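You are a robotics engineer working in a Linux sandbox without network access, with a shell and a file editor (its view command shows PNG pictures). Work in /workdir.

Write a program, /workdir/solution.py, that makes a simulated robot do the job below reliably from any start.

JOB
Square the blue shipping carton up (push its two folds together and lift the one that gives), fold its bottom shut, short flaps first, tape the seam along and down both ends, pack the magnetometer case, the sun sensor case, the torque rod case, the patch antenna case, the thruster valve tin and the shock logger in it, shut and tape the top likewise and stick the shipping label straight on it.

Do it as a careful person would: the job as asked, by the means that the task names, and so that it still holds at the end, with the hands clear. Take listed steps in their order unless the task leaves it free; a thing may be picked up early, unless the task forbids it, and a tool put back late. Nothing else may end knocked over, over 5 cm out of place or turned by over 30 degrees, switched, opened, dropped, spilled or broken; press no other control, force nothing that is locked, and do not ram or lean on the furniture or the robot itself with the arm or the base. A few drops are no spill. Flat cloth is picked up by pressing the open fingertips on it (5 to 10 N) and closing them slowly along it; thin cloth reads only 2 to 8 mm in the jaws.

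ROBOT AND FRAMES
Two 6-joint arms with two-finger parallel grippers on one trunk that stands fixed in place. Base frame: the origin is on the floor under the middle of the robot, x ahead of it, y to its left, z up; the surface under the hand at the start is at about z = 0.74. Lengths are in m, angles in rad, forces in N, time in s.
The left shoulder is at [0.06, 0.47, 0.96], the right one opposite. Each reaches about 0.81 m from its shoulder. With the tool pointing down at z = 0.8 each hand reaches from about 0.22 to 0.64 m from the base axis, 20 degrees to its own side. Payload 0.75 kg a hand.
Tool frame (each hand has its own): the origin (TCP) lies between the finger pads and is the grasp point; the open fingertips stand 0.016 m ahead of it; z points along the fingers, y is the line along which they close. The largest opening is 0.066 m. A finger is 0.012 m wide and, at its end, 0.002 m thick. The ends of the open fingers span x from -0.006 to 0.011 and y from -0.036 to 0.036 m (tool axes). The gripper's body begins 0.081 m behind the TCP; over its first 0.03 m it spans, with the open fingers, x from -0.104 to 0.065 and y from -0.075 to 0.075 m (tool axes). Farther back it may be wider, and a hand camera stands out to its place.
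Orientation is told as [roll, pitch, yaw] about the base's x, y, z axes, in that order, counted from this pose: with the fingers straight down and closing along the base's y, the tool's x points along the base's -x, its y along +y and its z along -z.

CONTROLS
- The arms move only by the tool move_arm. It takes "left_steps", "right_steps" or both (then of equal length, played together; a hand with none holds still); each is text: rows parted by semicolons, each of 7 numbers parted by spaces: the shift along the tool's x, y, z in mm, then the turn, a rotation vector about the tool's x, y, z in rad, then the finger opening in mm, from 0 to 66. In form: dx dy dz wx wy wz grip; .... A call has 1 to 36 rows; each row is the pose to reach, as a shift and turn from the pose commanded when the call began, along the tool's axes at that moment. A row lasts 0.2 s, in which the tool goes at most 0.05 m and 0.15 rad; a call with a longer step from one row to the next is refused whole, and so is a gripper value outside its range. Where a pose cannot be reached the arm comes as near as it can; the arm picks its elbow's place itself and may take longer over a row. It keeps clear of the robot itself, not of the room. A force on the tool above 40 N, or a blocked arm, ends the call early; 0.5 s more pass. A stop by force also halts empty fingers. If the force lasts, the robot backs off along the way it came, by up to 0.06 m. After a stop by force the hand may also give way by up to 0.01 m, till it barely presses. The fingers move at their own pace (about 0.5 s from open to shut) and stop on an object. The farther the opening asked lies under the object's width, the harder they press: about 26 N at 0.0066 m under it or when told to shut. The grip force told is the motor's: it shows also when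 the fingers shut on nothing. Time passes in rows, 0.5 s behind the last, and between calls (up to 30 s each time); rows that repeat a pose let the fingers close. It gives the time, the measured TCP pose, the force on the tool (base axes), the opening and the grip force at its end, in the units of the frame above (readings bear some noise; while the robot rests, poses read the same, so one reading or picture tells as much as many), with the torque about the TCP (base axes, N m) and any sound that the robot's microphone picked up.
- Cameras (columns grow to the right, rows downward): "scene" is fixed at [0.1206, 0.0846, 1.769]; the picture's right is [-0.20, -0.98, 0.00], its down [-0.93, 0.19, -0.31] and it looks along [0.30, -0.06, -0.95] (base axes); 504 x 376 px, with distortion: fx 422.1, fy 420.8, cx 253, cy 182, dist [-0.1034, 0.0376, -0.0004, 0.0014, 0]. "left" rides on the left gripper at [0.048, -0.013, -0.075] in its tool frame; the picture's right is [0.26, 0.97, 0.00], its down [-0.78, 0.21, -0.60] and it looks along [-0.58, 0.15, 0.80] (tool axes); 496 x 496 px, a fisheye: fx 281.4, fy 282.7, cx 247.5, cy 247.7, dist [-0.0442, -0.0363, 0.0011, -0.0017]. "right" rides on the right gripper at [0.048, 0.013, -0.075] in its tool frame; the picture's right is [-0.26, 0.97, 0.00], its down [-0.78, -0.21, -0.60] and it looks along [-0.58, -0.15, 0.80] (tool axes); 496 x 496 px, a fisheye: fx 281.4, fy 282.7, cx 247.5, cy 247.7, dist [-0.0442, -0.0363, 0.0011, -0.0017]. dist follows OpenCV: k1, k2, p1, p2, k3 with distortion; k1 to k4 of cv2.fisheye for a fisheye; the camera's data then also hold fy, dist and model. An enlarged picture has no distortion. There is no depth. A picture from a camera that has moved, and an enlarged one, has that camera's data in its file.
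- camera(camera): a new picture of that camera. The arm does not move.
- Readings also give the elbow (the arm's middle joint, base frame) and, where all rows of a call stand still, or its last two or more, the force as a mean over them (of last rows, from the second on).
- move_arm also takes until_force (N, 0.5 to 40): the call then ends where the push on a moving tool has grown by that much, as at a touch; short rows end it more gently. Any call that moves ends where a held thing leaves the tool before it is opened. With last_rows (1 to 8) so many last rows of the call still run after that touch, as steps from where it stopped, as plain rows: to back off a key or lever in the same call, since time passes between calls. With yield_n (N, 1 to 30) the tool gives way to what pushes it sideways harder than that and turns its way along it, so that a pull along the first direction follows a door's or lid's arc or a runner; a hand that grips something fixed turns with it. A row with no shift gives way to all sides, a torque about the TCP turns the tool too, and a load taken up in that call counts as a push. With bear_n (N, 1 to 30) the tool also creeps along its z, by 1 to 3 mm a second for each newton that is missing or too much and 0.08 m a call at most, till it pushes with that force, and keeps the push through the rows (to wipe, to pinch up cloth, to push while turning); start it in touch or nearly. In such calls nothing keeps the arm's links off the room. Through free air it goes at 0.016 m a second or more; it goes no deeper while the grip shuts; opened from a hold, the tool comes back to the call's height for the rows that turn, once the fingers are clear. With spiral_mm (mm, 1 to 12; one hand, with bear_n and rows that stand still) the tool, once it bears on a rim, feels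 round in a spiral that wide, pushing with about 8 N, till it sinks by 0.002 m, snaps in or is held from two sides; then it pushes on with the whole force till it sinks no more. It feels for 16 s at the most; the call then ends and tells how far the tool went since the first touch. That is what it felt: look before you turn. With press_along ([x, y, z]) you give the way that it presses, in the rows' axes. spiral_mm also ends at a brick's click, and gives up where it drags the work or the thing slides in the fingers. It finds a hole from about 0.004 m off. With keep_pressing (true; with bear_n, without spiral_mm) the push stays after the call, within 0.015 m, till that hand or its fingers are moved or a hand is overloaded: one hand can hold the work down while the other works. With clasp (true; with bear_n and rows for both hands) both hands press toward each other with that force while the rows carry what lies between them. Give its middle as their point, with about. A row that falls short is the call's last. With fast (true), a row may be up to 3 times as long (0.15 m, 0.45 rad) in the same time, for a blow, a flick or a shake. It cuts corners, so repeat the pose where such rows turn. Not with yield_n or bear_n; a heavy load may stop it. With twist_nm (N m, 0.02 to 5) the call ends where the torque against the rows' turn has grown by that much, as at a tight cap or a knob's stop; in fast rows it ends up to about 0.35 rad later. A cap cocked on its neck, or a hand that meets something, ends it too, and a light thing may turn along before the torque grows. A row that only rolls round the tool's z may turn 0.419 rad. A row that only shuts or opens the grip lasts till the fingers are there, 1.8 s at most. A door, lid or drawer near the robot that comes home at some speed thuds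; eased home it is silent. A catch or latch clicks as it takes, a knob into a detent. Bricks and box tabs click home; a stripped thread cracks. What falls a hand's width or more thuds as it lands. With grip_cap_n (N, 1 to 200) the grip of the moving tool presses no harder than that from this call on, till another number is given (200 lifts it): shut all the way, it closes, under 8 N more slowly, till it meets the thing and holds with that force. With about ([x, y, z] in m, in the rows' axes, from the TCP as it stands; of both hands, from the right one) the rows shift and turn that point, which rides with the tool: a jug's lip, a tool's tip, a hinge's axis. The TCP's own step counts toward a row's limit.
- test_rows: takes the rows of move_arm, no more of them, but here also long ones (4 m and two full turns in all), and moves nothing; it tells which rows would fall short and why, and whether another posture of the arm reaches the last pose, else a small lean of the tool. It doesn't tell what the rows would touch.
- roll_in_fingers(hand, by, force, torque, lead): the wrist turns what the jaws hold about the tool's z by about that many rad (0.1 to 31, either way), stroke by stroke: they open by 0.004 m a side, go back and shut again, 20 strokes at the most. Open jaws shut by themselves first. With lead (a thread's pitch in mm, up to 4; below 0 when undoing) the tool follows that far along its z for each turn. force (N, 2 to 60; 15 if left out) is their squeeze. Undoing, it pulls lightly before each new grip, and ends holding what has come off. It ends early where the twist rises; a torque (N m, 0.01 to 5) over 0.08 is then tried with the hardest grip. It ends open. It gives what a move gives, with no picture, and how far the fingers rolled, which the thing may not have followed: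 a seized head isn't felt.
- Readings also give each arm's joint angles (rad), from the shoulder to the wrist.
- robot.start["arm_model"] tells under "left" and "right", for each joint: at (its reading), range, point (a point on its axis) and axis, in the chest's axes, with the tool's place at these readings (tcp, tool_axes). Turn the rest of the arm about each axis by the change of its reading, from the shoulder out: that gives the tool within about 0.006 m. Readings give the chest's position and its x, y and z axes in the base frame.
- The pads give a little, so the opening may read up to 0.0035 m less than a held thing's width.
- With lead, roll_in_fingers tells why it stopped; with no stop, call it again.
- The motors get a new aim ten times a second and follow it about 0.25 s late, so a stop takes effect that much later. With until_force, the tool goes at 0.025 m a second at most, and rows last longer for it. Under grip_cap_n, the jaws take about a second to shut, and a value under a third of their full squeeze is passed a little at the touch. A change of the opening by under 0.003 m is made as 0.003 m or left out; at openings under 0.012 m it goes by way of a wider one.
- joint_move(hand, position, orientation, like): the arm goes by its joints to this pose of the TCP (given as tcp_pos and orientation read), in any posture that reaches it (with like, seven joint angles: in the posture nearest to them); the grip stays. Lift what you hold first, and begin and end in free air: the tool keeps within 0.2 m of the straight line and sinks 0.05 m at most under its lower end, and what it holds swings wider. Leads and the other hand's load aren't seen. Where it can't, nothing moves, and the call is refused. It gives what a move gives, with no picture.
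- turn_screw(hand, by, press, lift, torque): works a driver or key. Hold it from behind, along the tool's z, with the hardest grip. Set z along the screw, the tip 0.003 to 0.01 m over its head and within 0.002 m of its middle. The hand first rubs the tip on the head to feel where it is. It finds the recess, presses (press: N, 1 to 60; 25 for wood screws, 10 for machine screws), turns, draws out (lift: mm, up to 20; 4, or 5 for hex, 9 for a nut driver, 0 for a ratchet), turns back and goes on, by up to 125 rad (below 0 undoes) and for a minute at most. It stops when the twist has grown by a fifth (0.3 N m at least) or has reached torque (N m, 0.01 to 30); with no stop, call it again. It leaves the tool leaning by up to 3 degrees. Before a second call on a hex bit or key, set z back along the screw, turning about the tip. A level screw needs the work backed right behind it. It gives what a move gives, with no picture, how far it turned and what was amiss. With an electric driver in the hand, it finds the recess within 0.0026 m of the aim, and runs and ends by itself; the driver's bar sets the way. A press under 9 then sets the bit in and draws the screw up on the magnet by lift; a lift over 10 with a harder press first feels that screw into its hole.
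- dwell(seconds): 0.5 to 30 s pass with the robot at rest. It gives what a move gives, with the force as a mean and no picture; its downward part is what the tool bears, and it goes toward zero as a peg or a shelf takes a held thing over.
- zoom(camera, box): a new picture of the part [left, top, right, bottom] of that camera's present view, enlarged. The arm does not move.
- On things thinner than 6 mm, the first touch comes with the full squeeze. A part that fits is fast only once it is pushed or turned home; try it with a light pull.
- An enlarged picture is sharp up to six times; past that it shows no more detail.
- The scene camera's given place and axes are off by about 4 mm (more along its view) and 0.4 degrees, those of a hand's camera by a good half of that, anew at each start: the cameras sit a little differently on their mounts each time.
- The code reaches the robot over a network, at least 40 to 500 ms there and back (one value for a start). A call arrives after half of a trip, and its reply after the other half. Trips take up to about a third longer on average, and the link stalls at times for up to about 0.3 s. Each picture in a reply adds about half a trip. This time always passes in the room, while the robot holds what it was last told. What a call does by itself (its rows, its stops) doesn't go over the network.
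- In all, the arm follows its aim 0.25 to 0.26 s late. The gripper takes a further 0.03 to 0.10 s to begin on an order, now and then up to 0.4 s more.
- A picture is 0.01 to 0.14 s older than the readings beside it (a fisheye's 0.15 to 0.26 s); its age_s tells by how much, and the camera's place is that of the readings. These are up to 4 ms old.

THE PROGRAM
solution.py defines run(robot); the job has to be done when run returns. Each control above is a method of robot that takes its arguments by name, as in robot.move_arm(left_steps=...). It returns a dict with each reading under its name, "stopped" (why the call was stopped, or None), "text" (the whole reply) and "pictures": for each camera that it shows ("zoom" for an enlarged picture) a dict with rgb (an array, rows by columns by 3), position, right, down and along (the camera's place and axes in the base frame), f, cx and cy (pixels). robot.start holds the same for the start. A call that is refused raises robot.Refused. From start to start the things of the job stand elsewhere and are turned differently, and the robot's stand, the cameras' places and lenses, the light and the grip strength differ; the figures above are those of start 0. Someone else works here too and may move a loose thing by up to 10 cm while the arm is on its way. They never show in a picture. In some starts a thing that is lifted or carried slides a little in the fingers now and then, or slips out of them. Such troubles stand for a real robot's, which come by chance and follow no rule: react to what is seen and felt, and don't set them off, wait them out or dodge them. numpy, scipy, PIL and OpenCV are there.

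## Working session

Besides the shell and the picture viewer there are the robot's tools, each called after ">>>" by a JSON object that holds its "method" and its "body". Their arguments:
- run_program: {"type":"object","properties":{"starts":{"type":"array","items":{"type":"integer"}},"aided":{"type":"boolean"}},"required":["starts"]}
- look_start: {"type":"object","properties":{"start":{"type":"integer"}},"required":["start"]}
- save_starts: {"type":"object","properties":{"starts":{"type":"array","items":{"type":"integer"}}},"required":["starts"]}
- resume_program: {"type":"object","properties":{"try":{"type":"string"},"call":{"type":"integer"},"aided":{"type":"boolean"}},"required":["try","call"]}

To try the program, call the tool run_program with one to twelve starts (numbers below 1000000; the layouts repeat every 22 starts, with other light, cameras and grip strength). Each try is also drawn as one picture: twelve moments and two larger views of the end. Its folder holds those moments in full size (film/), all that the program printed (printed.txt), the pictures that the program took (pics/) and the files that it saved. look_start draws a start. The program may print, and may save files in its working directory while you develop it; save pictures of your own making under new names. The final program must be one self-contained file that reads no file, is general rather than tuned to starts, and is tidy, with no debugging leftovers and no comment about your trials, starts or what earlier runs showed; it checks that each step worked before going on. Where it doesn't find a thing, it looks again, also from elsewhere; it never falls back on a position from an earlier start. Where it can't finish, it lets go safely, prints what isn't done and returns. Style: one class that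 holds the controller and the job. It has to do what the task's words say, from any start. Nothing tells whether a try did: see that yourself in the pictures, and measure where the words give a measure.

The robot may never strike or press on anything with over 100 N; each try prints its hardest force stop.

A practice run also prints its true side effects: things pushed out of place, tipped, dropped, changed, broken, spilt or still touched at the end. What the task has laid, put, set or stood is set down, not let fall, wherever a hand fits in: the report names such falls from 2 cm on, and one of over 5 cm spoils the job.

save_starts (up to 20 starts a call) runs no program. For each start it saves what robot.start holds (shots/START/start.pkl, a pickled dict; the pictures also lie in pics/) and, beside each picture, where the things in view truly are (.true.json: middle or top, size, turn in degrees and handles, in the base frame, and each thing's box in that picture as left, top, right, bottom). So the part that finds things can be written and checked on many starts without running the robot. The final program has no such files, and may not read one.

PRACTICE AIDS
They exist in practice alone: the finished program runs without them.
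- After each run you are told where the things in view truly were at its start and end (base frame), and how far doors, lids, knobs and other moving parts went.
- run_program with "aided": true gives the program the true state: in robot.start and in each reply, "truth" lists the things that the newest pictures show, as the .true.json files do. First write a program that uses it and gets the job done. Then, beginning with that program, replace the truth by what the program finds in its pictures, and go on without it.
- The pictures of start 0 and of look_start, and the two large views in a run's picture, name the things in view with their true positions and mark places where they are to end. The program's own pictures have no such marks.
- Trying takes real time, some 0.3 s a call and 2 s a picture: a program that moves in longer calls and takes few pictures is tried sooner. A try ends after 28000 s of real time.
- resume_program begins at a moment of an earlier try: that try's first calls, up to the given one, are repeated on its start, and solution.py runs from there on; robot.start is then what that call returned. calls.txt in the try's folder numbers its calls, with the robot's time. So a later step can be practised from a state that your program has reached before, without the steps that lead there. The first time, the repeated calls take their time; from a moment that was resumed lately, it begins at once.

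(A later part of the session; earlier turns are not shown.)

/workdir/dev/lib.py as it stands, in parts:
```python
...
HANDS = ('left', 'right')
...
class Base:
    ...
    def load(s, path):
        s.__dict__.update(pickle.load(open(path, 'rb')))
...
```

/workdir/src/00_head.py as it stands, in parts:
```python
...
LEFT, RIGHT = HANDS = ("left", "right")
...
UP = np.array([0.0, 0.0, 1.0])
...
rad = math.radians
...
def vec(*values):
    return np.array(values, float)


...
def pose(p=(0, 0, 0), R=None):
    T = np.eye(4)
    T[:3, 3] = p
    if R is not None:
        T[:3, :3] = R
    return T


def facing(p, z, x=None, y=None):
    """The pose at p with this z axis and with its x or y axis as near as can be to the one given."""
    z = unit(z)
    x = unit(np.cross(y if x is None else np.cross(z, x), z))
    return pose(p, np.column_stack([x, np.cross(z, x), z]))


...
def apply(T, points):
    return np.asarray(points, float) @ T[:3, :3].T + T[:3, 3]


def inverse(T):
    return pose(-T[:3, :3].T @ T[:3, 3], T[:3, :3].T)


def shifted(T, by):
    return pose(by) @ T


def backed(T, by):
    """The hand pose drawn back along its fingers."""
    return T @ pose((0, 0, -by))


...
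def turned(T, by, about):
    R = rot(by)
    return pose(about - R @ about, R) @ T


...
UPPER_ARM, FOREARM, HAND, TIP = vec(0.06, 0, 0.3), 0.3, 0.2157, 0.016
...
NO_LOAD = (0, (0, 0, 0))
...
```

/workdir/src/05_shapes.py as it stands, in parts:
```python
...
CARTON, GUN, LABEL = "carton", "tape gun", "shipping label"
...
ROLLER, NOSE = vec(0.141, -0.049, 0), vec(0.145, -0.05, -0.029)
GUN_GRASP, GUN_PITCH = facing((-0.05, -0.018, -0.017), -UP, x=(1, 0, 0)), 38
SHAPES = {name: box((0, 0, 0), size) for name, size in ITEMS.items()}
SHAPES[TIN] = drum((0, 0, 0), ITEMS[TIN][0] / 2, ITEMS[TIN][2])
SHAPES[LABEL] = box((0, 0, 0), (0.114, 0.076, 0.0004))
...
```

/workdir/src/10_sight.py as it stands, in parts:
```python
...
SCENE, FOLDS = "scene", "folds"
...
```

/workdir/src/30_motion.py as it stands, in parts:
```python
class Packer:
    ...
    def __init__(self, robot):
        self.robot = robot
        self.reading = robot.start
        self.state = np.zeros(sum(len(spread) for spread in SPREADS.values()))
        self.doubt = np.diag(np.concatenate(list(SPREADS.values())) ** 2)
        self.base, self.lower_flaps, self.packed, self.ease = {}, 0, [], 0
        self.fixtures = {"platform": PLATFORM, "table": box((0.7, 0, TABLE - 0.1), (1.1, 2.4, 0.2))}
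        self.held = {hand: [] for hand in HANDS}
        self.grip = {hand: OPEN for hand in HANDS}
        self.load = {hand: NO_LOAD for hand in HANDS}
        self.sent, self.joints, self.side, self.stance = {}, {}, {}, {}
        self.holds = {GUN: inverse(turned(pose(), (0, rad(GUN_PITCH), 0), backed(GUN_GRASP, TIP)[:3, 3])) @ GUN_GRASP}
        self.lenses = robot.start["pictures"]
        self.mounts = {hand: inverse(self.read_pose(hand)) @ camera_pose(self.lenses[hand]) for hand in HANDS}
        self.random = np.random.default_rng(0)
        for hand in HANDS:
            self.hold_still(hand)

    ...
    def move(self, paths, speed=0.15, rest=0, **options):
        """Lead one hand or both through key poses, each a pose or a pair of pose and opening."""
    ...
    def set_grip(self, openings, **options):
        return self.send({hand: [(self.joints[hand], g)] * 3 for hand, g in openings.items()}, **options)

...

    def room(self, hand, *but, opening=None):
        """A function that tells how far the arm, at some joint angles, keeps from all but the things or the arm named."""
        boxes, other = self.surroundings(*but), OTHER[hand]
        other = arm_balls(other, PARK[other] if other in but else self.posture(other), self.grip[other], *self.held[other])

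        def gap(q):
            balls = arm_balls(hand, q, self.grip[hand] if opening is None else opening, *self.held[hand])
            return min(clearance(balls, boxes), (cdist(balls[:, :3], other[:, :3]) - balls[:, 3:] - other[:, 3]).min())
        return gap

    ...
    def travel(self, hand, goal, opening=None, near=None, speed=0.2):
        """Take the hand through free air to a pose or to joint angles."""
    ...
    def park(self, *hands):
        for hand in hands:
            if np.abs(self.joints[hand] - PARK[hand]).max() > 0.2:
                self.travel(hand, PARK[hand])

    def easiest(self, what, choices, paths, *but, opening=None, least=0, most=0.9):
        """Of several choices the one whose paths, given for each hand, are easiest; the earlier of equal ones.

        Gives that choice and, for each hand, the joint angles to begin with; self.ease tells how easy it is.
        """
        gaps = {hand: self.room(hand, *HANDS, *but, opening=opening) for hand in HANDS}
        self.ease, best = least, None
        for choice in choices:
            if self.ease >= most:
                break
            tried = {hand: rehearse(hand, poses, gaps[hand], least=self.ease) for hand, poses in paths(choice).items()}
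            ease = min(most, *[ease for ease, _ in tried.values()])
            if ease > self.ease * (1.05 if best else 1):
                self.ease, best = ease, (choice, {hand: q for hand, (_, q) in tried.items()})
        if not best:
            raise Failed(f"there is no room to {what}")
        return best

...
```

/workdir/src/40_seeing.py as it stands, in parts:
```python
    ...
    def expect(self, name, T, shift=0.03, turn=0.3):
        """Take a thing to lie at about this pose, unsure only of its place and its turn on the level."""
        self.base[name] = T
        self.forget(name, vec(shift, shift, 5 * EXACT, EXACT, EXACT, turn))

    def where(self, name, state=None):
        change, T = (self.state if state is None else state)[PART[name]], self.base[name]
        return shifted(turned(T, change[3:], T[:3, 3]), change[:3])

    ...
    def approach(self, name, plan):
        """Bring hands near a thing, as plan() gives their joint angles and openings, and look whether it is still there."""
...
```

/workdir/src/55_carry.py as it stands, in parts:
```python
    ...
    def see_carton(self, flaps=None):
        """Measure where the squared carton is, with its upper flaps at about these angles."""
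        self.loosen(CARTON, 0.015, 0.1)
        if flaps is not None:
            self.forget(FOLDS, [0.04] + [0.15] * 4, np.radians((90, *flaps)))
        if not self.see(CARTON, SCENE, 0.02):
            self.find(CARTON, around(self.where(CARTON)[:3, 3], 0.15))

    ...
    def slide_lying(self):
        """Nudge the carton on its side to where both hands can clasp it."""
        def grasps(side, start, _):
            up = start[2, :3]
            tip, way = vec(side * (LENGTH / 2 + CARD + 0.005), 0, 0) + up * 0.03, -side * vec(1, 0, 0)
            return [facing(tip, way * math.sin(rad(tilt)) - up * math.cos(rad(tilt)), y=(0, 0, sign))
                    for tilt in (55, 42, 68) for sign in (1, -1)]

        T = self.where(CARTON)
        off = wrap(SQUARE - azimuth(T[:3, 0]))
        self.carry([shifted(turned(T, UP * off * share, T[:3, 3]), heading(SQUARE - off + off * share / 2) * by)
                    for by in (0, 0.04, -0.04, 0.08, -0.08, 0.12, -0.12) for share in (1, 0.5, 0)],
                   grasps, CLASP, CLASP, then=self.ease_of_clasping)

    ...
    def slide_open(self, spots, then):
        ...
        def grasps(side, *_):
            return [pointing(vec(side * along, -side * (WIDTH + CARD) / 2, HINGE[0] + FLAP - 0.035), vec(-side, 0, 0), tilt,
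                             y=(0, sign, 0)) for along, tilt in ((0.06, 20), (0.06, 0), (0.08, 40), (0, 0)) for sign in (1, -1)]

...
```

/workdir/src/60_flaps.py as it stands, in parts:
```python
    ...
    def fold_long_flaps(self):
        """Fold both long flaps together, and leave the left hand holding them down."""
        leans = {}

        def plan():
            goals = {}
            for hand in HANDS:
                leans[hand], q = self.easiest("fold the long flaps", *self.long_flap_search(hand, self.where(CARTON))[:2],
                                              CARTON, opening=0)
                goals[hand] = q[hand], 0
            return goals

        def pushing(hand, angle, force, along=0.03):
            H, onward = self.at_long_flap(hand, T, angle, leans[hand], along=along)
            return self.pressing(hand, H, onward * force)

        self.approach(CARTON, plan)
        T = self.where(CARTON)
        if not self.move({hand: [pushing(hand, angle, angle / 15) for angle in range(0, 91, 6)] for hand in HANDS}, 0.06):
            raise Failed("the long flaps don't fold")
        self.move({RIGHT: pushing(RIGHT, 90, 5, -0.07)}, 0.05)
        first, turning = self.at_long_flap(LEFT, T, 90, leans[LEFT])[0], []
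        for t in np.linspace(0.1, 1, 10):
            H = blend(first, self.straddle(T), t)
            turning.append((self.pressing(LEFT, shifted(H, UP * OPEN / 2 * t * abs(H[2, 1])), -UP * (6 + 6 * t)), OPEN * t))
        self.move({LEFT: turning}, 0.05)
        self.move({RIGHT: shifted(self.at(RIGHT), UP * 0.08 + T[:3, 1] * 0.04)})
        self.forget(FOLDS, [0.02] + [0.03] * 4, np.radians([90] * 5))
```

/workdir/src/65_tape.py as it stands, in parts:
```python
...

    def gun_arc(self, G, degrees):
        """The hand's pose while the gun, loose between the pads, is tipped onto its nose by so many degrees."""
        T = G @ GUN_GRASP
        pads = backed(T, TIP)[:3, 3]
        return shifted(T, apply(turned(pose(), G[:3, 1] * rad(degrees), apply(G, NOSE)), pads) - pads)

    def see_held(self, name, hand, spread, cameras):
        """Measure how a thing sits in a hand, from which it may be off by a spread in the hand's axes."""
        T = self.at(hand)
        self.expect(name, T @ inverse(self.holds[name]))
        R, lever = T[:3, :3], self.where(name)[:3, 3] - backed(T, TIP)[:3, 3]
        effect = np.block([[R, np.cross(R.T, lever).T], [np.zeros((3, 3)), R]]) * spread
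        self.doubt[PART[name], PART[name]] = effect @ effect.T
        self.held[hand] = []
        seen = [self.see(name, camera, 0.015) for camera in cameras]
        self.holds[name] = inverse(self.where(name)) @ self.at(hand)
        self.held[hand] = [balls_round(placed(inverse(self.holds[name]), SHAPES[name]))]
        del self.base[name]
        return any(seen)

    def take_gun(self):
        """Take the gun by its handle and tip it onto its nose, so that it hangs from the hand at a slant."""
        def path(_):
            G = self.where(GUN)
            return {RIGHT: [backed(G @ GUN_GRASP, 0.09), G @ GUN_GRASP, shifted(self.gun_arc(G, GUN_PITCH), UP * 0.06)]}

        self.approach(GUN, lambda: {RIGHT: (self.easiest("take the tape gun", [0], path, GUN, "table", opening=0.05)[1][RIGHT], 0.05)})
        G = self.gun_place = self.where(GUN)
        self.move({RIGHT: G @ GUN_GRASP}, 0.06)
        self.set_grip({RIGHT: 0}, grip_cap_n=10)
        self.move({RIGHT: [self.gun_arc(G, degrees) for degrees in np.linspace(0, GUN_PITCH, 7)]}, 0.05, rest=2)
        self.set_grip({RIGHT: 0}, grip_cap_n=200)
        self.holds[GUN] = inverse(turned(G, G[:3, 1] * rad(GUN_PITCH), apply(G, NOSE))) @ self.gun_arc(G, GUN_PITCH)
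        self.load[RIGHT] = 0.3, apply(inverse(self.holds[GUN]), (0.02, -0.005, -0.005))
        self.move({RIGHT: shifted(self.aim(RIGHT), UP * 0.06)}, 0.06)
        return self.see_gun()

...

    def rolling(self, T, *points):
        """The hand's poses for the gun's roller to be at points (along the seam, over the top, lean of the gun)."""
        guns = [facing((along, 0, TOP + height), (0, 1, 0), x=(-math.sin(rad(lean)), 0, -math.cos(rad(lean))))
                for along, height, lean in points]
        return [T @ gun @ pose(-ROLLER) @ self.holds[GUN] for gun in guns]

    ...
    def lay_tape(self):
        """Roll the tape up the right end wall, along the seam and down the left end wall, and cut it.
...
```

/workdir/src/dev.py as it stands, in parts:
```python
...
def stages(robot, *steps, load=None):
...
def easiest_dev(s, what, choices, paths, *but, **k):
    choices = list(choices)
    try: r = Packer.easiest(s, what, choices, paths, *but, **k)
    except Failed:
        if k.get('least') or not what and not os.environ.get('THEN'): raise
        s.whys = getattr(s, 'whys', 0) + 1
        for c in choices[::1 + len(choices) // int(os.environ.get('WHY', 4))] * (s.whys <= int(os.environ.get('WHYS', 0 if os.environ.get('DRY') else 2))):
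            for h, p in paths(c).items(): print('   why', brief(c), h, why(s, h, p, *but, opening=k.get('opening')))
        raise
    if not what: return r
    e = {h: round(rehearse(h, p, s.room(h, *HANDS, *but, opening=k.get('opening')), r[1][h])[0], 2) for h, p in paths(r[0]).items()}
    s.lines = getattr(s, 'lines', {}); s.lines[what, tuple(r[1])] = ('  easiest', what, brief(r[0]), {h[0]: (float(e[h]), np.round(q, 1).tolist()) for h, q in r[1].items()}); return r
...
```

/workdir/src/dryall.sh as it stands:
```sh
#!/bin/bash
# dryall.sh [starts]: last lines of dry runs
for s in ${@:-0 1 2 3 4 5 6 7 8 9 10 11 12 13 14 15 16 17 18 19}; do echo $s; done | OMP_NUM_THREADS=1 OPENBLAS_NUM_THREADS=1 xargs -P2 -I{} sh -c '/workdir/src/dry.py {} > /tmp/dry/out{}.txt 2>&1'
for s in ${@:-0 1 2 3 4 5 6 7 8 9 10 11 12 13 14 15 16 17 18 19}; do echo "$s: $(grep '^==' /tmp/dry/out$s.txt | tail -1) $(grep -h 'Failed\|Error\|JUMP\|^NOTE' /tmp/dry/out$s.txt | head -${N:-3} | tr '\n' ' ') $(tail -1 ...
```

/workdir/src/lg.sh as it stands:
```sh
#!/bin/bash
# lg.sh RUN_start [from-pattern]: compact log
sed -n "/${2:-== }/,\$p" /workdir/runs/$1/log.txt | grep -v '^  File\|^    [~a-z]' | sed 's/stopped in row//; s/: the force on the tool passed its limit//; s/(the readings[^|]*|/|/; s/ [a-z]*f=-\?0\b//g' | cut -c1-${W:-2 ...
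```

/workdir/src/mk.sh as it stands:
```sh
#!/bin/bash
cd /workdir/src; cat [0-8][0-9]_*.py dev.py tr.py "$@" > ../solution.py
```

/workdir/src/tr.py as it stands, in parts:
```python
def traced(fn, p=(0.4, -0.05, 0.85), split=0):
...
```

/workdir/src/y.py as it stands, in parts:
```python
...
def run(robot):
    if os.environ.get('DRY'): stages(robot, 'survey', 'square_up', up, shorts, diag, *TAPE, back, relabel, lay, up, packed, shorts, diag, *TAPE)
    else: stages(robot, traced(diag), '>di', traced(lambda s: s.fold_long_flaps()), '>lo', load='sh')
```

```bash
cd /workdir/src; python3 - <<'E'
t=open('65_tape.py').read()
a=t.index('    def gun_arc'); b=t.index('    def see_held')
t=t[:a]+t[b:]
a=t.index('    def take_gun'); b=t.index('    def rolling')
t=t[:a]+'''    def tipping(self, G, hold):
        """The hand's poses while the gun, loose between the pads, is tipped from the table onto its nose, to hang thus."""
        nose, axis = apply(G, NOSE), G[:3, 1] * rad(GUN_PITCH)
        T = turned(G, axis, nose) @ hold
        pads = backed(T, TIP)[:3, 3]
        return [shifted(T, apply(turned(pose(), -axis * t, nose), pads) - pads) for t in np.linspace(1, 0, 7)]

    def gun_spot(self, G, hold):
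        """The gun's pose, turned a little if the wrist's stop is in the way there, and joint angles over its handle."""
        def path(G):
            poses = self.tipping(G, hold)
            return {RIGHT: [backed(poses[0], 0.09), poses[0], shifted(poses[-1], UP * 0.05)]}

        choices = [turned(G, UP * rad(turn), (G @ GUN_GRASP)[:3, 3]) for turn in (0, 4, -4, 8, -8, 12, -12, 16, -16)]
        G, q = self.easiest("reach the tape gun", choices, path, GUN, "table", opening=0.04, most=0.4, laden=False)
        return G, q[RIGHT]

    def take_gun(self):
        """Take the gun by its handle and tip it onto its nose, so that it hangs from the hand at a slant."""
        self.holds[GUN] = GUN_HOLD
        self.approach(GUN, lambda: {RIGHT: (self.gun_spot(self.where(GUN), GUN_HOLD)[1], 0.04)})
        self.gun_place = self.where(GUN)
        arc = self.tipping(self.gun_spot(self.gun_place, GUN_HOLD)[0], GUN_HOLD)
        self.move({RIGHT: arc[0]}, 0.06)
        self.set_grip({RIGHT: 0})
        self.set_grip({RIGHT: 0}, grip_cap_n=10)
        self.move({RIGHT: arc}, 0.05, rest=2)
        self.set_grip({RIGHT: 0}, grip_cap_n=200)
        self.load[RIGHT] = 0.3, apply(inverse(GUN_HOLD), (0.02, -0.005, -0.005))
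        self.move({RIGHT: shifted(arc[-1], UP * 0.05)}, 0.06)
        return self.see_gun()

    def see_gun(self):
        return self.see_held(GUN, RIGHT, vec(0.005, 0.001, 0.004, 0.02, 0.1, 0.02), [SCENE])

    def put_gun_back(self):
        G, q = self.gun_spot(self.gun_place, self.holds[GUN])
        self.travel(RIGHT, shifted(self.tipping(G, self.holds[GUN])[-1], UP * 0.05), near=q, speed=0.12)
        self.see_gun()
        arc = self.tipping(G, self.holds[GUN])[::-1]
        self.move({RIGHT: [shifted(arc[0], UP * 0.015), shifted(arc[0], -UP * 0.001)]}, 0.03)
        self.set_grip({RIGHT: 0}, grip_cap_n=10)
        self.load[RIGHT], self.held[RIGHT] = NO_LOAD, []
        self.move({RIGHT: arc}, 0.05, rest=2)
        self.set_grip({RIGHT: 0.04}, grip_cap_n=200)
        self.move({RIGHT: backed(arc[-1], 0.09)})
        self.expect(GUN, G)

'''+t[b:]
open('65_tape.py','w').write(t)
def sub(f,a,b):
    t=open(f).read(); assert a in t,(f,a); open(f,'w').write(t.replace(a,b,1))
sub('05_shapes.py','''facing((-0.05, -0.018, -0.017), -UP, x=(1, 0, 0)), 38
''','''facing((-0.05, -0.018, -0.017), -UP, x=(1, 0, 0)), 38
GUN_HOLD = turned(GUN_GRASP, (0, -rad(GUN_PITCH), 0), backed(GUN_GRASP, TIP)[:3, 3])
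''')
t=open('30_motion.py').read()
l=[x for x in t.split('\n') if 'self.holds = ' in x][0]
open('30_motion.py','w').write(t.replace(l,'        self.holds = {GUN: GUN_HOLD}'))
sub('30_motion.py','def room(self, hand, *but, opening=None):','def room(self, hand, *but, opening=None, laden=True):')
sub('30_motion.py','else opening, *self.held[hand])\n            return','else opening, *self.held[hand] * laden)\n            return')
sub('30_motion.py','def easiest(self, what, choices, paths, *but, opening=None, least=0, most=0.9):','def easiest(self, what, choices, paths, *but, least=0, most=0.9, **hand_as):')
sub('30_motion.py','self.room(hand, *HANDS, *but, opening=opening) for','self.room(hand, *HANDS, *but, **hand_as) for')
sub('dev.py',"s.room(h, *HANDS, *but, opening=k.get('opening'))","s.room(h, *HANDS, *but, opening=k.get('opening'), laden=k.get('laden', True))")
E
./mk.sh y.py; ./dryall.sh 2 3 6 7 12 15 19| cut -c1-220; grep -h 'reach the tape' /tmp/dry/out{2,3,6,7,12,15,19}.txt | sort | uniq | cut -c28-;  for n in 13 17; do WHYS=12 WHY=2 BACK=15 ./dry.py $n | cut -c1-250 | grep 'why' | sed "s/[(){}',]//g"; done
```

```text
2: == put_gun_back NOTE [ 0.35 -0.1 ] 145 0.9 NOTE [ 0.35 -0.1 ] 145 0.9  dry end 2 719.09
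3: == put_gun_back NOTE [ 0.389 -0.1  ] 145 0.9 NOTE [ 0.389 -0.1  ] 145 0.9  dry end 3 731.09
6: == put_gun_back NOTE [ 0.35 -0.1 ] 145 0.9 NOTE [ 0.35 -0.1 ] 145 0.9  dry end 6 732.09
7: == put_gun_back NOTE [ 0.35 -0.1 ] 145 0.9 NOTE [ 0.35 -0.1 ] 145 0.9  dry end 7 762.59
12: == put_gun_back NOTE [ 0.35 -0.1 ] 145 0.9 NOTE [ 0.35 -0.1 ] 145 0.9  dry end 12 716.7
15: == put_gun_back NOTE [ 0.35 -0.1 ] 145 0.9 NOTE [ 0.35 -0.1 ] 145 0.9  dry end 15 718.7
19: == put_gun_back NOTE [ 0.35 -0.1 ] 145 0.9 NOTE [ 0.35 -0.1 ] 145 0.9  dry end 19 716.2
n T {'r': (0.41, [0.2, 0.2, 2.1, -0.0, 0.9, -2.9])}
n T {'r': (0.41, [0.2, 0.2, 2.1, 0.0, 0.9, -2.9])}
n T {'r': (0.46, [0.1, 0.3, 1.9, -0.0, 1.0, 2.9])}
n T {'r': (0.46, [0.1, 0.3, 1.9, 0.0, 1.0, 2.9])}
n T {'r': (0.5, [0.2, 0.2, 2.1, -0.0, 0.9, -2.9])}
n T {'r': (0.5, [0.2, 0.2, 2.1, 0.0, 0.9, -2.9])}
n T {'r': (0.54, [0.2, 0.1, 2.1, -0.0, 0.9, -2.8])}
n T {'r': (0.54, [0.2, 0.1, 2.1, 0.0, 0.9, -2.8])}
n T {'r': (0.54, [0.2, 0.2, 2.0, 0.0, 0.9, 2.9])}
n T {'r': (0.57, [0.1, 0.2, 2.0, -0.0, 0.9, 2.8])}
n T {'r': (0.57, [0.1, 0.2, 2.0, 0.0, 0.9, 2.8])}
n T {'r': (0.57, [0.3, 0.2, 2.0, -0.0, 0.9, -2.8])}
n T {'r': (0.57, [0.3, 0.2, 2.0, 0.0, 0.9, -2.8])}
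   why T left 
   why T left room: 0.41 reach: 0.009 bend: 1.31 gap: 0.067 platfo 0 lost: 1 || room: 0.41 reach: 0.009 bend: 1.31 gap: 0.067 platfo 0 lost: 1
   why T left 
   why T left room: 0.41 reach: 0.009 bend: 1.31 gap: 0.067 platfo 0 lost: 1 || room: 0.41 reach: 0.009 bend: 1.31 gap: 0.067 platfo 0 lost: 1
   why T left 
   why T left room: 0.41 reach: 0.009 bend: 1.31 gap: 0.067 platfo 0 lost: 1 || room: 0.41 reach: 0.009 bend: 1.31 gap: 0.067 platfo 0 lost: 1
   why T left 
   why T left room: 0.41 reach: 0.009 bend: 1.31 gap: 0.067 platfo 0 lost: 1 || room: 0.41 reach: 0.009 bend: 1.31 gap: 0.067 platfo 0 lost: 1
   why T left 
   why T left room: 0.41 reach: 0.009 bend: 1.31 gap: 0.067 platfo 0 lost: 1 || room: 0.41 reach: 0.009 bend: 1.31 gap: 0.067 platfo 0 lost: 1
   why T left 
   why T left room: 0.41 reach: 0.009 bend: 1.31 gap: 0.067 platfo 0 lost: 1 || room: 0.41 reach: 0.009 bend: 1.31 gap: 0.067 platfo 0 lost: 1
   why T left 
   why T left room: 0.41 reach: 0.009 bend: 1.31 gap: 0.067 platfo 0 lost: 1 || room: 0.41 reach: 0.009 bend: 1.31 gap: 0.067 platfo 0 lost: 1
   why T left 
   why T left room: 0.41 reach: 0.009 bend: 1.31 gap: 0.067 platfo 0 lost: 1 || room: 0.41 reach: 0.009 bend: 1.31 gap: 0.067 platfo 0 lost: 1
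   why T left 
   why T left room: 0.41 reach: 0.009 bend: 1.31 gap: 0.067 platfo 0 lost: 1 || room: 0.41 reach: 0.009 bend: 1.31 gap: 0.067 platfo 0 lost: 1
   why T left 
   why T left room: 0.41 reach: 0.009 bend: 1.31 gap: 0.067 platfo 0 lost: 1 || room: 0.41 reach: 0.009 bend: 1.31 gap: 0.067 platfo 0 lost: 1
   why T left 
   why T left room: 0.41 reach: 0.009 bend: 1.31 gap: 0.067 platfo 0 lost: 1 || room: 0.41 reach: 0.009 bend: 1.31 gap: 0.067 platfo 0 lost: 1
   why T left 
   why T left room: 0.41 reach: 0.009 bend: 1.31 gap: 0.067 platfo 0 lost: 1 || room: 0.41 reach: 0.009 bend: 1.31 gap: 0.067 platfo 0 lost: 1
   why T left 
   why T left 
   why T left 
   why T left 
   why T left 
   why T left 
   why T left 
   why T left 
   why T left 
   why T left 
   why T left 
   why T left 
   why T left 
   why T left 
   why T left 
   why T left 
   why T left 
   why T left 
   why T left 
   why T left 
   why T left 
   why T left 
   why T left 
   why T left 
```

>>> {"method": "resume_program", "body": {"try": "066_start0", "call": 137, "aided": true}}

```text
start 0: the program ran to its end; ended at 338 s after 35 calls; force stops 0; side effects: ship carton back bottom is still touched; ship carton front bottom is still touched; picture: runs/071_start0/film.png
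truly, at the start (base frame, m): blue shipping carton middle [0.391, -0.018, 0.742], turned -96.0 degrees; magnetometer case middle [0.532, 0.235, 0.754], turned -41.0 degrees; blue shipping carton inside top [0.346, -0.013, 0.828], turned -96.0 degrees; sun sensor case middle [0.585, 0.082, 0.753], turned 87.0 degrees; torque rod case middle [0.401, 0.359, 0.754], turned -23.0 degrees; patch antenna case middle [0.442, 0.157, 0.751], turned 100.0 degrees; thruster valve tin middle [0.304, 0.316, 0.756], turned 8.0 degrees; shock logger middle [0.334, 0.212, 0.75], turned 44.0 degrees; shipping label middle [0.658, -0.363, 0.815], turned -92.0 degrees; blue shipping carton left wall middle [0.394, 0.017, 0.749], turned to 2.0 degrees (shut 90.0, open 0.0); blue shipping carton left top flap middle [0.484, 0.008, 0.749], turned to 0.0 degrees (shut 90.0, open 0.0); blue shipping carton left bottom flap middle [0.305, 0.026, 0.749], turned to 0.0 degrees (shut 90.0, open 0.0); blue shipping carton back bottom flap middle [0.28, -0.177, 0.752], turned to 0.0 degrees (shut 90.0, open 0.0); blue shipping carton front bottom flap middle [0.297, -0.008, 0.742], turned to 0.0 degrees (shut 90.0, open 0.0); blue shipping carton back wall middle [0.374, -0.187, 0.752], turned to 178.0 degrees (shut 90.0, open 0.0); blue shipping carton front top flap middle [0.484, -0.027, 0.742], turned to 0.0 degrees (shut 90.0, open 0.0)
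truly, at the end (base frame, m): blue shipping carton middle [0.31, -0.172, 0.877], turned -32.0 degrees; magnetometer case middle [0.532, 0.235, 0.754], turned -41.0 degrees; blue shipping carton inside top [0.356, -0.098, 0.921], turned -32.0 degrees; sun sensor case middle [0.585, 0.082, 0.753], turned 87.0 degrees; torque rod case middle [0.401, 0.359, 0.754], turned -23.0 degrees; patch antenna case middle [0.442, 0.157, 0.751], turned 100.0 degrees; thruster valve tin middle [0.304, 0.316, 0.756], turned 8.0 degrees; shock logger middle [0.334, 0.212, 0.75], turned 44.0 degrees; shipping label middle [0.658, -0.363, 0.815], turned -92.0 degrees; blue shipping carton left bottom flap middle [0.288, -0.053, 0.922], turned to 91.4 degrees (shut 90.0, open 0.0); blue shipping carton back bottom flap middle [0.374, -0.057, 0.927], turned to 90.3 degrees (shut 90.0, open 0.0); blue shipping carton front bottom flap middle [0.333, -0.135, 0.927], turned to 90.3 degrees (shut 90.0, open 0.0); blue shipping carton left wall middle [0.25, -0.032, 0.876], turned to 92.1 degrees (shut 90.0, open 0.0); blue shipping carton back wall middle [0.397, -0.021, 0.877], turned to 87.9 degrees (shut 90.0, open 0.0); blue shipping carton right bottom flap middle [0.419, -0.139, 0.923], turned to 90.6 degrees (shut 90.0, open 0.0); blue shipping carton left top flap middle [0.25, -0.032, 0.786], turned to -0.1 degrees (shut 90.0, open 0.0)
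truly, parts that move: blue shipping carton left wall turns from 90 (shut) to 0 (open) degrees: 2 at the start, 2 to 92.1 on the way, 92.1 at the end; blue shipping carton left top flap turns from 90 (shut) to 0 (open) degrees: 0 at the start, -0.1 to 0 on the way, -0.1 at the end; blue shipping carton left bottom flap turns from 90 (shut) to 0 (open) degrees: 0 at the start, 0 to 91.5 on the way, 91.4 at the end; blue shipping carton back bottom flap turns from 90 (shut) to 0 (open) degrees: 0 at the start, -0.3 to 90.3 on the way, 90.3 at the end; blue shipping carton front bottom flap turns from 90 (shut) to 0 (open) degrees: 0 at the start, -0.8 to 90.3 on the way, 90.3 at the end; blue shipping carton back wall turns from 90 (shut) to 0 (open) degrees: 178 at the start, 87.9 to 178 on the way, 87.9 at the end; blue shipping carton front top flap turns from 90 (shut) to 0 (open) degrees: 0 at the start, 0 to 1.2 on the way, 1.2 at the end; blue shipping carton right bottom flap turns from 90 (shut) to 0 (open) degrees: 90.6 at the start, 90.5 to 90.6 on the way, 90.6 at the end
```

```bash
cd /workdir/src; W=260 ./lg.sh 071_start0
```

```text
== diag
 easiest hold the carton T {'l': (0.98, [-0.6, 0.4, 1.2, -0.6, 1.2, 1.2])}
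 easiest hold the carton T {'r': (0.99, [0.9, -0.0, 1.7, 0.2, 1.2, -0.7])}
 [141] fit carton left 0.78 [ 0.37 -0.045 0.876] 88.9 [90. 2. 84. -3. 89.] [ 0.4 -0.1 0.1 -1. 1.7 0. ]
 [143] fit carton right 0.94 [ 0.37 -0.043 0.876] 88.6 [90. 2. 84. -3. 90.] [-0.2 0.1 -0.5 1.2 1.6 2.1]
[144] t=285 mv | l [0.458 0.041 0.983] e[ 0 1 -1] F[-2 2 1] g39.8 | r [ 0.281 -0.104 0.985] e[-1 0 0] F[0 0 2] g39.8 truth ([0.287, -0.04, 0.876], -92.0, 90) lw=90 lbf=92 bw=90 btf=1 rw=90 rbf=91
[146] t=286 mv | l [0.459 0.035 0.978] e[1 0 1] F[-7 5 -1] g39.8 | r [ 0.282 -0.101 0.977] e[0 0 0] F[0 0 3] g39.8 truth ([0.287, -0.04, 0.876], -92.0, 90) lw=90 lbf=92 bw=90 btf=1 rw=90 rbf=91
[149] t=292 mv | l [0.334 0.017 0.98 ] e[0 0 0] F[-2 6 -1] g2.5 | r [ 0.35 -0.205 0.98 ] e[1 0 0] F[-5 -3 -3] g2.5 truth ([0.304, -0.172, 0.88], -35.0, 91) lw=90 lbf=91 fbf=-1 bw=90 btf=1 rw=90 rbf=90
[151] t=294 mv | l [0.334 0.016 0.978] e[ 0 -1 1] F[ 0 -2 7] g2.5 | r [ 0.351 -0.206 0.977] e[ 1 -1 0] F[3 0 8] g2.5 truth ([0.304, -0.173, 0.876], -35.0, 90) lw=90 lbf=91 bw=90 btf=1 rw=90 rbf=90
[154] t=298 mv | l [0.303 0.039 1.022] e[ 1 0 -1] F[ 3 -6 0] g39.5 | r [ 0.367 -0.217 1.034] e[1 0 0] F[-6 -3 -3] g40.6 truth ([0.304, -0.172, 0.876], -35.0, 90) lw=90 lbf=91 bw=90 btf=1 rw=90 rbf=90
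 [158] fit carton scene 0.95 [ 0.351 -0.101 0.876] 145.2 [90. 1. 89. 1. 89.] 
NOTE [ 0.351 -0.101] 145 0.9
 truth ([0.304, -0.172, 0.876], -35.0, 90) lw=90 lbf=91 bw=90 ftf=1 btf=1 rw=90 rbf=90
== >di
checkpoint di call 158
== <lambda>
 easiest fold the long flaps 25 {'l': (0.99, [-0.7, 0.3, 1.5, -0.8, 0.9, 0.1])}
 easiest fold the long flaps 0 {'r': (0.98, [1.0, -0.5, 2.4, -0.0, 0.5, 1.6])}
 [162] fit carton left 0.98 [ 0.351 -0.1 0.876] 144.7 [90. 1. 89. 1. 89.] [ 0.4 -0.1 0.1 -0.7 1.8 0. ]
 [164] fit carton right 0.83 [ 0.349 -0.101 0.876] 144.8 [89. 1. 89. 1. 89.] [-0.1 0.3 -0.8 1.6 1.6 2.4]
[165] t=330 mv | l [ 0.343 -0.056 0.931] e[ 0 -6 16] F[ 1 -3 12] g0.0 | r [ 0.305 -0.114 0.929] e[4 4 9] F[2 4 8] g0.0 truth ([0.302, -0.175, 0.876], -35.0, 90) lw=91 lbf=91 bbf=90 fbf=89 bw=89 ftf=1 rw=91 rbf=90
[167] t=333 mv | l [ 0.346 -0.055 0.931] e[ 2 -5 16] F[-1 1 13] g0.0 | r [ 0.38 -0.168 0.929] e[-2 6 7] F[-6 0 5] g0.0 truth ([0.309, -0.177, 0.876], -34.0, 90) lw=92 lbf=91 bbf=90 fbf=90 bw=88 ftf=1 rw=92 rbf=91
[169] t=336 mv | l [ 0.311 -0.064 0.933] e[13 -6 31] F[ 5 3 14] g65.8 | r [ 0.383 -0.169 0.929] e[1 5 7] F[-4 0 4] g0.0 truth ([0.311, -0.171, 0.876], -32.0, 90) lw=92 lbf=91 bbf=90 fbf=90 bw=88 ftf=1 rw=92 rbf=91
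[171] t=338 mv | l [ 0.309 -0.064 0.933] e[12 -6 31] F[ 5 1 15] g65.8 | r [ 0.361 -0.201 1.009] e[1 1 0] F[ 0 1 -4] g0.0 truth ([0.31, -0.172, 0.877], -32.0, 90) lw=92 lbf=91 bbf=90 fbf=90 bw=88 ftf=1 rw=92 rbf=91
 truth ([0.31, -0.172, 0.877], -32.0, 90) lw=92 lbf=91 bbf=90 fbf=90 bw=88 ftf=1 rw=92 rbf=91
== >lo
checkpoint lo call 172
[172] t=338 end | l [ 0.309 -0.064 0.933] e[12 -6 31] F[ 5 1 15] g65.8 | r [ 0.361 -0.201 1.009] e[1 1 0] F[ 0 1 -4] g0.0
```

View /workdir/runs/071_start0/film.png

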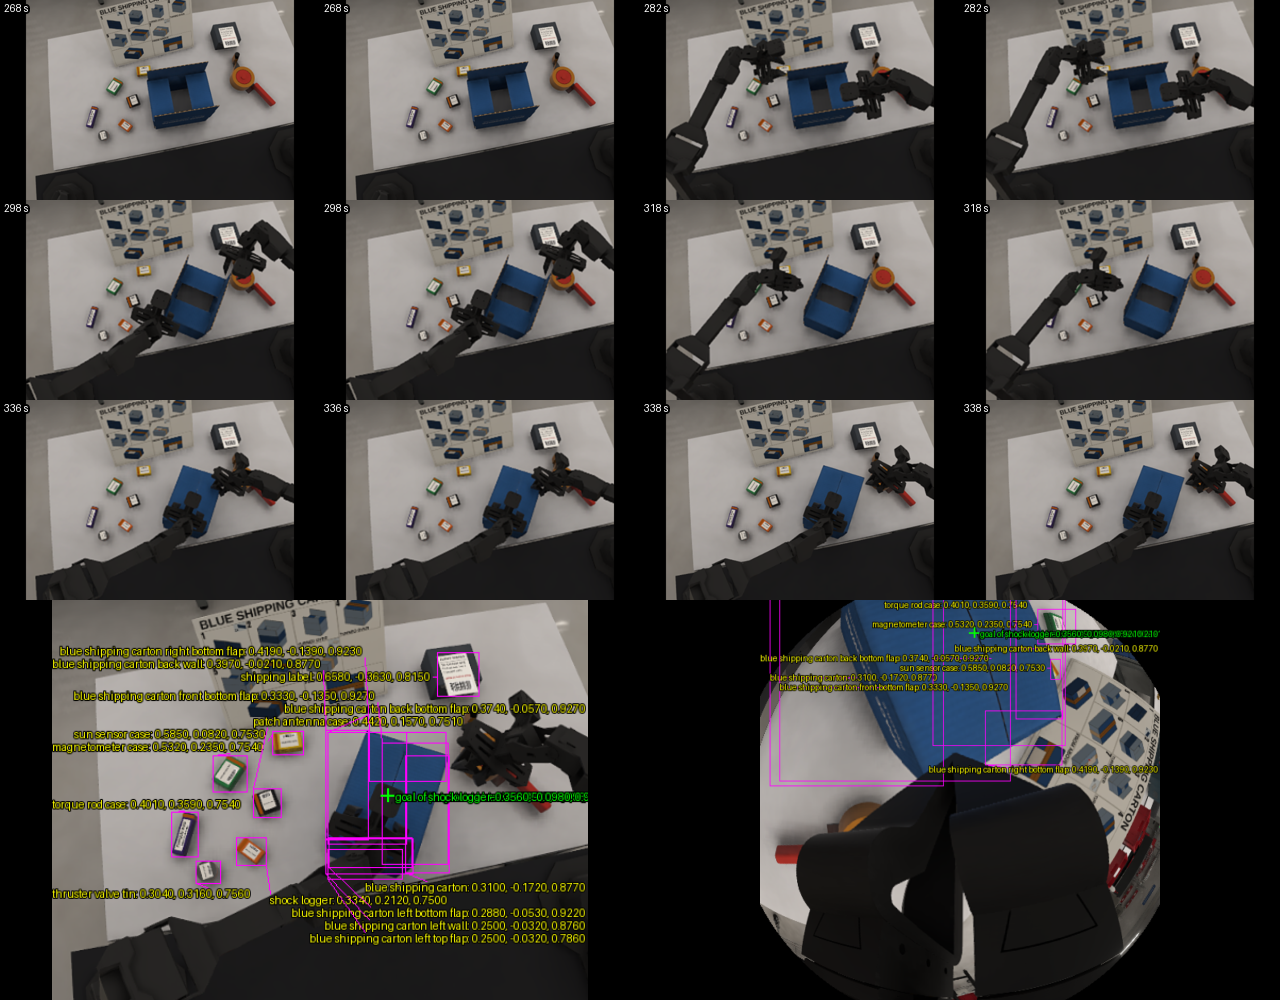

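```bash
cd /workdir/src; python3 - <<'E'
def sub(f,a,b):
    t=open(f).read(); assert a in t,(f,a); open(f,'w').write(t.replace(a,b,1))
sub('55_carry.py','((0.06, 20), (0.06, 0), (0.08, 40), (0, 0))','((0.06, 20), (0.06, 0), (0.08, 40), (0.09, 60), (0, 0))')
sub('60_flaps.py','self.move({RIGHT: pushing(RIGHT, 90, 5, -0.07)}, 0.05)','self.move({RIGHT: [pushing(RIGHT, 90, 4, along) for along in (-0.076, -0.07)]}, 0.05)')
sub('65_tape.py','''        T = self.where(CARTON)
        self.travel(RIGHT, self.easiest("lay''','''        T = self.where(CARTON)
        self.travel(RIGHT, self.easiest("lay''')
sub('y.py',"    else: stages(robot, traced(diag), '>di', traced(lambda s: s.fold_long_flaps()), '>lo', load='sh')","""    else: stages(robot, 'fold_long_flaps', seen, '>lo', gl, traced(lambda s: s.take_gun(), (0.45, -0.35, 0.8)), '>gu', pics, traced(lambda s: s.lay_tape(), (0.35, -0.1, 0.9)), '>ta', load='di')
def gl(s): s.gunlog = 1
def seen(s): s.park(RIGHT); s.see_carton([90] * 4)""")
E
./mk.sh y.py; ./dryall.sh 13 17| cut -c1-220; for n in 13 17; do WHYS=4 WHY=3 BACK=15 ./dry.py $n | cut -c1-250 | grep 'why' | sed "s/[(){}',]//g"; done
```

```text
13: == put_gun_back JUMP left 0.9486012845559895 NOTE [ 0.35 -0.19] 135 0.43 NOTE [ 0.35 -0.1 ] 145 0.9  dry end 13 737.2
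17: == put_gun_back JUMP left 1.2561560961217357 NOTE [ 0.38 -0.07] 135 0.36 NOTE [ 0.35 -0.1 ] 145 0.9  dry end 17 735.7
   why T left 
   why T left room: 0.41 reach: 0.009 bend: 1.31 gap: 0.067 platfo 0 lost: 1 || room: 0.41 reach: 0.009 bend: 1.31 gap: 0.067 platfo 0 lost: 1
   why T left 
   why T left 
   why T left room: 0.41 reach: 0.009 bend: 1.31 gap: 0.067 platfo 0 lost: 1 || room: 0.41 reach: 0.009 bend: 1.31 gap: 0.067 platfo 0 lost: 1
   why T left 
   why T left 
   why T left room: 0.41 reach: 0.009 bend: 1.31 gap: 0.067 platfo 0 lost: 1 || room: 0.41 reach: 0.009 bend: 1.31 gap: 0.067 platfo 0 lost: 1
   why T left 
   why T left 
   why T left room: 0.41 reach: 0.009 bend: 1.31 gap: 0.067 platfo 0 lost: 1 || room: 0.41 reach: 0.009 bend: 1.31 gap: 0.067 platfo 0 lost: 1
   why T left 
   why T left 
   why T left 
   why T left 
   why T left 
   why T left 
   why T left 
   why T left 
   why T left 
   why T left 
   why T left 
   why T left 
   why T left 
```

>>> {"method": "resume_program", "body": {"try": "071_start0", "call": 158, "aided": true}}

```text
start 0: the program ran to its end; ended at 361 s after 25 calls; force stops 0; side effects: ship carton back bottom is still touched; ship carton front bottom is still touched; ship gun is still touched; picture: runs/072_start0/film.png
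truly, at the start (base frame, m): blue shipping carton middle [0.391, -0.018, 0.742], turned -96.0 degrees; magnetometer case middle [0.532, 0.235, 0.754], turned -41.0 degrees; blue shipping carton inside top [0.346, -0.013, 0.828], turned -96.0 degrees; sun sensor case middle [0.585, 0.082, 0.753], turned 87.0 degrees; torque rod case middle [0.401, 0.359, 0.754], turned -23.0 degrees; patch antenna case middle [0.442, 0.157, 0.751], turned 100.0 degrees; thruster valve tin middle [0.304, 0.316, 0.756], turned 8.0 degrees; shock logger middle [0.334, 0.212, 0.75], turned 44.0 degrees; shipping label middle [0.658, -0.363, 0.815], turned -92.0 degrees; blue shipping carton left wall middle [0.394, 0.017, 0.749], turned to 2.0 degrees (shut 90.0, open 0.0); blue shipping carton left top flap middle [0.484, 0.008, 0.749], turned to 0.0 degrees (shut 90.0, open 0.0); blue shipping carton left bottom flap middle [0.305, 0.026, 0.749], turned to 0.0 degrees (shut 90.0, open 0.0); blue shipping carton back bottom flap middle [0.28, -0.177, 0.752], turned to 0.0 degrees (shut 90.0, open 0.0); blue shipping carton front bottom flap middle [0.297, -0.008, 0.742], turned to 0.0 degrees (shut 90.0, open 0.0); blue shipping carton back wall middle [0.374, -0.187, 0.752], turned to 178.0 degrees (shut 90.0, open 0.0); blue shipping carton front top flap middle [0.484, -0.027, 0.742], turned to 0.0 degrees (shut 90.0, open 0.0)
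truly, at the end (base frame, m): blue shipping carton middle [0.308, -0.171, 0.876], turned -31.0 degrees; magnetometer case middle [0.532, 0.235, 0.754], turned -41.0 degrees; sun sensor case middle [0.585, 0.082, 0.753], turned 87.0 degrees; torque rod case middle [0.401, 0.359, 0.754], turned -23.0 degrees; patch antenna case middle [0.442, 0.157, 0.751], turned 100.0 degrees; thruster valve tin middle [0.304, 0.316, 0.756], turned 8.0 degrees; shock logger middle [0.334, 0.212, 0.75], turned 44.0 degrees; shipping label middle [0.658, -0.363, 0.815], turned -92.0 degrees; blue shipping carton left bottom flap middle [0.284, -0.053, 0.922], turned to 91.4 degrees (shut 90.0, open 0.0); blue shipping carton back bottom flap middle [0.37, -0.056, 0.927], turned to 90.3 degrees (shut 90.0, open 0.0); blue shipping carton front bottom flap middle [0.33, -0.134, 0.927], turned to 90.3 degrees (shut 90.0, open 0.0); red tape gun middle [0.466, -0.382, 0.893], turned 26.0 degrees; blue shipping carton left wall middle [0.246, -0.032, 0.876], turned to 92.1 degrees (shut 90.0, open 0.0); blue shipping carton back wall middle [0.393, -0.019, 0.876], turned to 87.9 degrees (shut 90.0, open 0.0); blue shipping carton right bottom flap middle [0.417, -0.137, 0.923], turned to 90.6 degrees (shut 90.0, open 0.0); blue shipping carton left top flap middle [0.246, -0.031, 0.786], turned to -0.0 degrees (shut 90.0, open 0.0)
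truly, parts that move: blue shipping carton left wall turns from 90 (shut) to 0 (open) degrees: 2 at the start, 2 to 92.1 on the way, 92.1 at the end; blue shipping carton left top flap turns from 90 (shut) to 0 (open) degrees: 0 at the start, -0.1 to 0 on the way, -0 at the end; blue shipping carton left bottom flap turns from 90 (shut) to 0 (open) degrees: 0 at the start, 0 to 91.5 on the way, 91.4 at the end; blue shipping carton back bottom flap turns from 90 (shut) to 0 (open) degrees: 0 at the start, -0.3 to 90.3 on the way, 90.3 at the end; blue shipping carton front bottom flap turns from 90 (shut) to 0 (open) degrees: 0 at the start, -0.8 to 90.3 on the way, 90.3 at the end; blue shipping carton back wall turns from 90 (shut) to 0 (open) degrees: 178 at the start, 87.9 to 178 on the way, 87.9 at the end; blue shipping carton front top flap turns from 90 (shut) to 0 (open) degrees: 0 at the start, 0 to 1.2 on the way, 1.2 at the end; blue shipping carton right bottom flap turns from 90 (shut) to 0 (open) degrees: 90.6 at the start, 90.5 to 90.6 on the way, 90.6 at the end
```

```bash
cd /workdir/src; W=300 ./lg.sh 072_start0 | sed 's/lw=.*rbf=9.//'; tail -12 ../runs/072_start0/log.txt | cut -c1-200; ls ../runs/072_start0/*.png
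```

```text
== fold_long_flaps
 easiest fold the long flaps 25 {'l': (0.99, [-0.7, 0.3, 1.5, -0.8, 0.9, 0.1])}
 easiest fold the long flaps 0 {'r': (0.98, [1.0, -0.5, 2.4, -0.0, 0.5, 1.6])}
 [162] fit carton left 0.96 [ 0.351 -0.1 0.876] 144.7 [90. 1. 89. 1. 89.] [ 0.4 -0.1 0.1 -0.7 1.8 0.1]
 [164] fit carton right 0.81 [ 0.349 -0.101 0.876] 144.8 [89. 1. 89. 1. 89.] [-0.1 0.3 -0.8 1.6 1.6 2.4]
[165] t=330 mv | l [ 0.344 -0.055 0.931] e[ 0 -5 16] F[ 1 -1 11] g0.0 | r [ 0.305 -0.114 0.929] e[4 4 9] F[3 3 8] g0.0
[166] t=333 mv | l [ 0.345 -0.055 0.931] e[ 2 -5 16] F[ 1 -1 12] g0.0 | r [ 0.383 -0.17 0.931] e[0 3 7] F[5 5 4] g0.0
[167] t=336 mv | l [ 0.309 -0.063 0.933] e[12 -6 31] F[ 4 4 15] g65.5 | r [ 0.384 -0.171 0.931] e[0 2 7] F[2 2 1] g0.0
[168] t=337 mv | l [ 0.309 -0.064 0.932] e[12 -6 31] F[ 4 3 15] g65.5 | r [ 0.362 -0.203 1.011] e[1 1 0] F[ 0 1 -4] g0.0
 truth ([0.309, -0.169, 0.876], -31.0, 90) 
== seen
 [170] fit carton scene 1.00 [ 0.347 -0.093 0.876] 148.6 [92. 90. 90. 90. 90.] 
 truth ([0.309, -0.17, 0.876], -31.0, 90) 
== >lo
checkpoint lo call 170
== gl
 truth ([0.309, -0.17, 0.876], -31.0, 90)  gun [0.417, -0.404, 0.769] 27.0 0
== <lambda>
 easiest reach the tape gun T {'r': (0.78, [0.1, 0.1, 2.2, 0.0, 0.9, 2.8])}
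 [173] fit tape right 0.86 [ 0.413 -0.402 0.769] 26.7 [-0.1 0.4 -0.6 1.2 1.7 2.1]
[174] t=349 mv | l [ 0.308 -0.065 0.933] e[11 -7 31] F[ 3 0 15] g65.5 | r [ 0.375 -0.44 0.752] e[-1 1 0] F[1 0 3] g40.0 truth ([0.308, -0.17, 0.876], -31.0, 90)  gun [0.417, -0.404, 0.769] 27.0 0
[178] t=357 mv | l [ 0.308 -0.065 0.933] e[10 -7 31] F[ 3 1 16] g65.5 | r [ 0.428 -0.415 0.865] e[-1 0 -1] F[-6 0 -2] g21.8 truth ([0.308, -0.171, 0.876], -31.0, 90)  gun [0.468, -0.38, 0.851] 26.0 37
[181] t=361 mv | l [ 0.308 -0.065 0.933] e[10 -7 31] F[ 3 1 17] g65.5 | r [ 0.431 -0.414 0.917] e[3 0 0] F[ 1 0 -8] g21.6 truth ([0.308, -0.171, 0.876], -31.0, 90)  gun [0.466, -0.382, 0.892] 26.0 51
 [183] fit tape scene 0.74 [ 0.46 -0.381 0.895] 25.7 
 truth ([0.308, -0.171, 0.876], -31.0, 90)  gun [0.466, -0.382, 0.893] 26.0 51
== >gu
checkpoint gu call 183
== pics
 truth ([0.308, -0.171, 0.876], -31.0, 90)  gun [0.466, -0.382, 0.893] 26.0 51
== <lambda>
 easiest reach the tape gun T {'r': (0.76, [0.1, 0.1, 2.2, 0.0, 0.9, 2.8])}
 easiest lay the tape 0 {'r': (0.99, [0.3, 0.5, 1.0, 0.6, 1.4, -0.7])}
, gl, traced(lambda s: s.take_gun(), (0.45, -0.35, 0.8)), '>gu', pics, traced(lambda s: s.lay_tape(), (0.35, -0.1, 0.9)), '>ta', load='di') ~~~~~~~~~~^^ ~~~~~~~~~~~~~^^^^^^^^^^^^
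<run_path>.Failed: there is no clear way for the right hand

[183] t=361 end | l [ 0.307 -0.065 0.932] e[10 -7 31] F[ 3 1 17] g65.5 | r [ 0.431 -0.414 0.917] e[3 0 0] F[ 1 0 -8] g21.6                                                                                                                                              ~~~~~~~~~~^^
  File "solution.py", line 1451, in lay_tape
    self.travel(RIGHT, self.easiest("lay the tape", [0], lambda _: {RIGHT: self.stroke(T)}, CARTON)[1][RIGHT], speed=0.12)
    ~~~~~~~~~~~^^^^^^^^^^^^^^^^^^^^^^^^^^^^^^^^^^^^^^^^^^^^^^^^^^^^^^^^^^^^^^^^^^^^^^^^^^^^^^^^^^^^^^^^^^^^^^^^^^^^^^^^^^^
  File "solution.py", line 1574, in travel_dev
    s.lines = {}; return Packer.travel(s, *a, **k)
                         ~~~~~~~~~~~~~^^^^^^^^^^^^
  File "solution.py", line 709, in travel
    raise Failed(f"there is no clear way for the {hand} hand")
<run_path>.Failed: there is no clear way for the right hand

[183] t=361 end | l [ 0.307 -0.065  0.932] e[10 -7 31] F[ 3  1 17] g65.5 | r [ 0.431 -0.414  0.917] e[3 0 0] F[ 1  0 -8] g21.6
../runs/072_start0/f0162_carton.png
../runs/072_start0/f0164_carton.png
../runs/072_start0/f0170_carton.png
../runs/072_start0/f0173_tape.png
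../runs/072_start0/f0183_tape.png
../runs/072_start0/film.png
```

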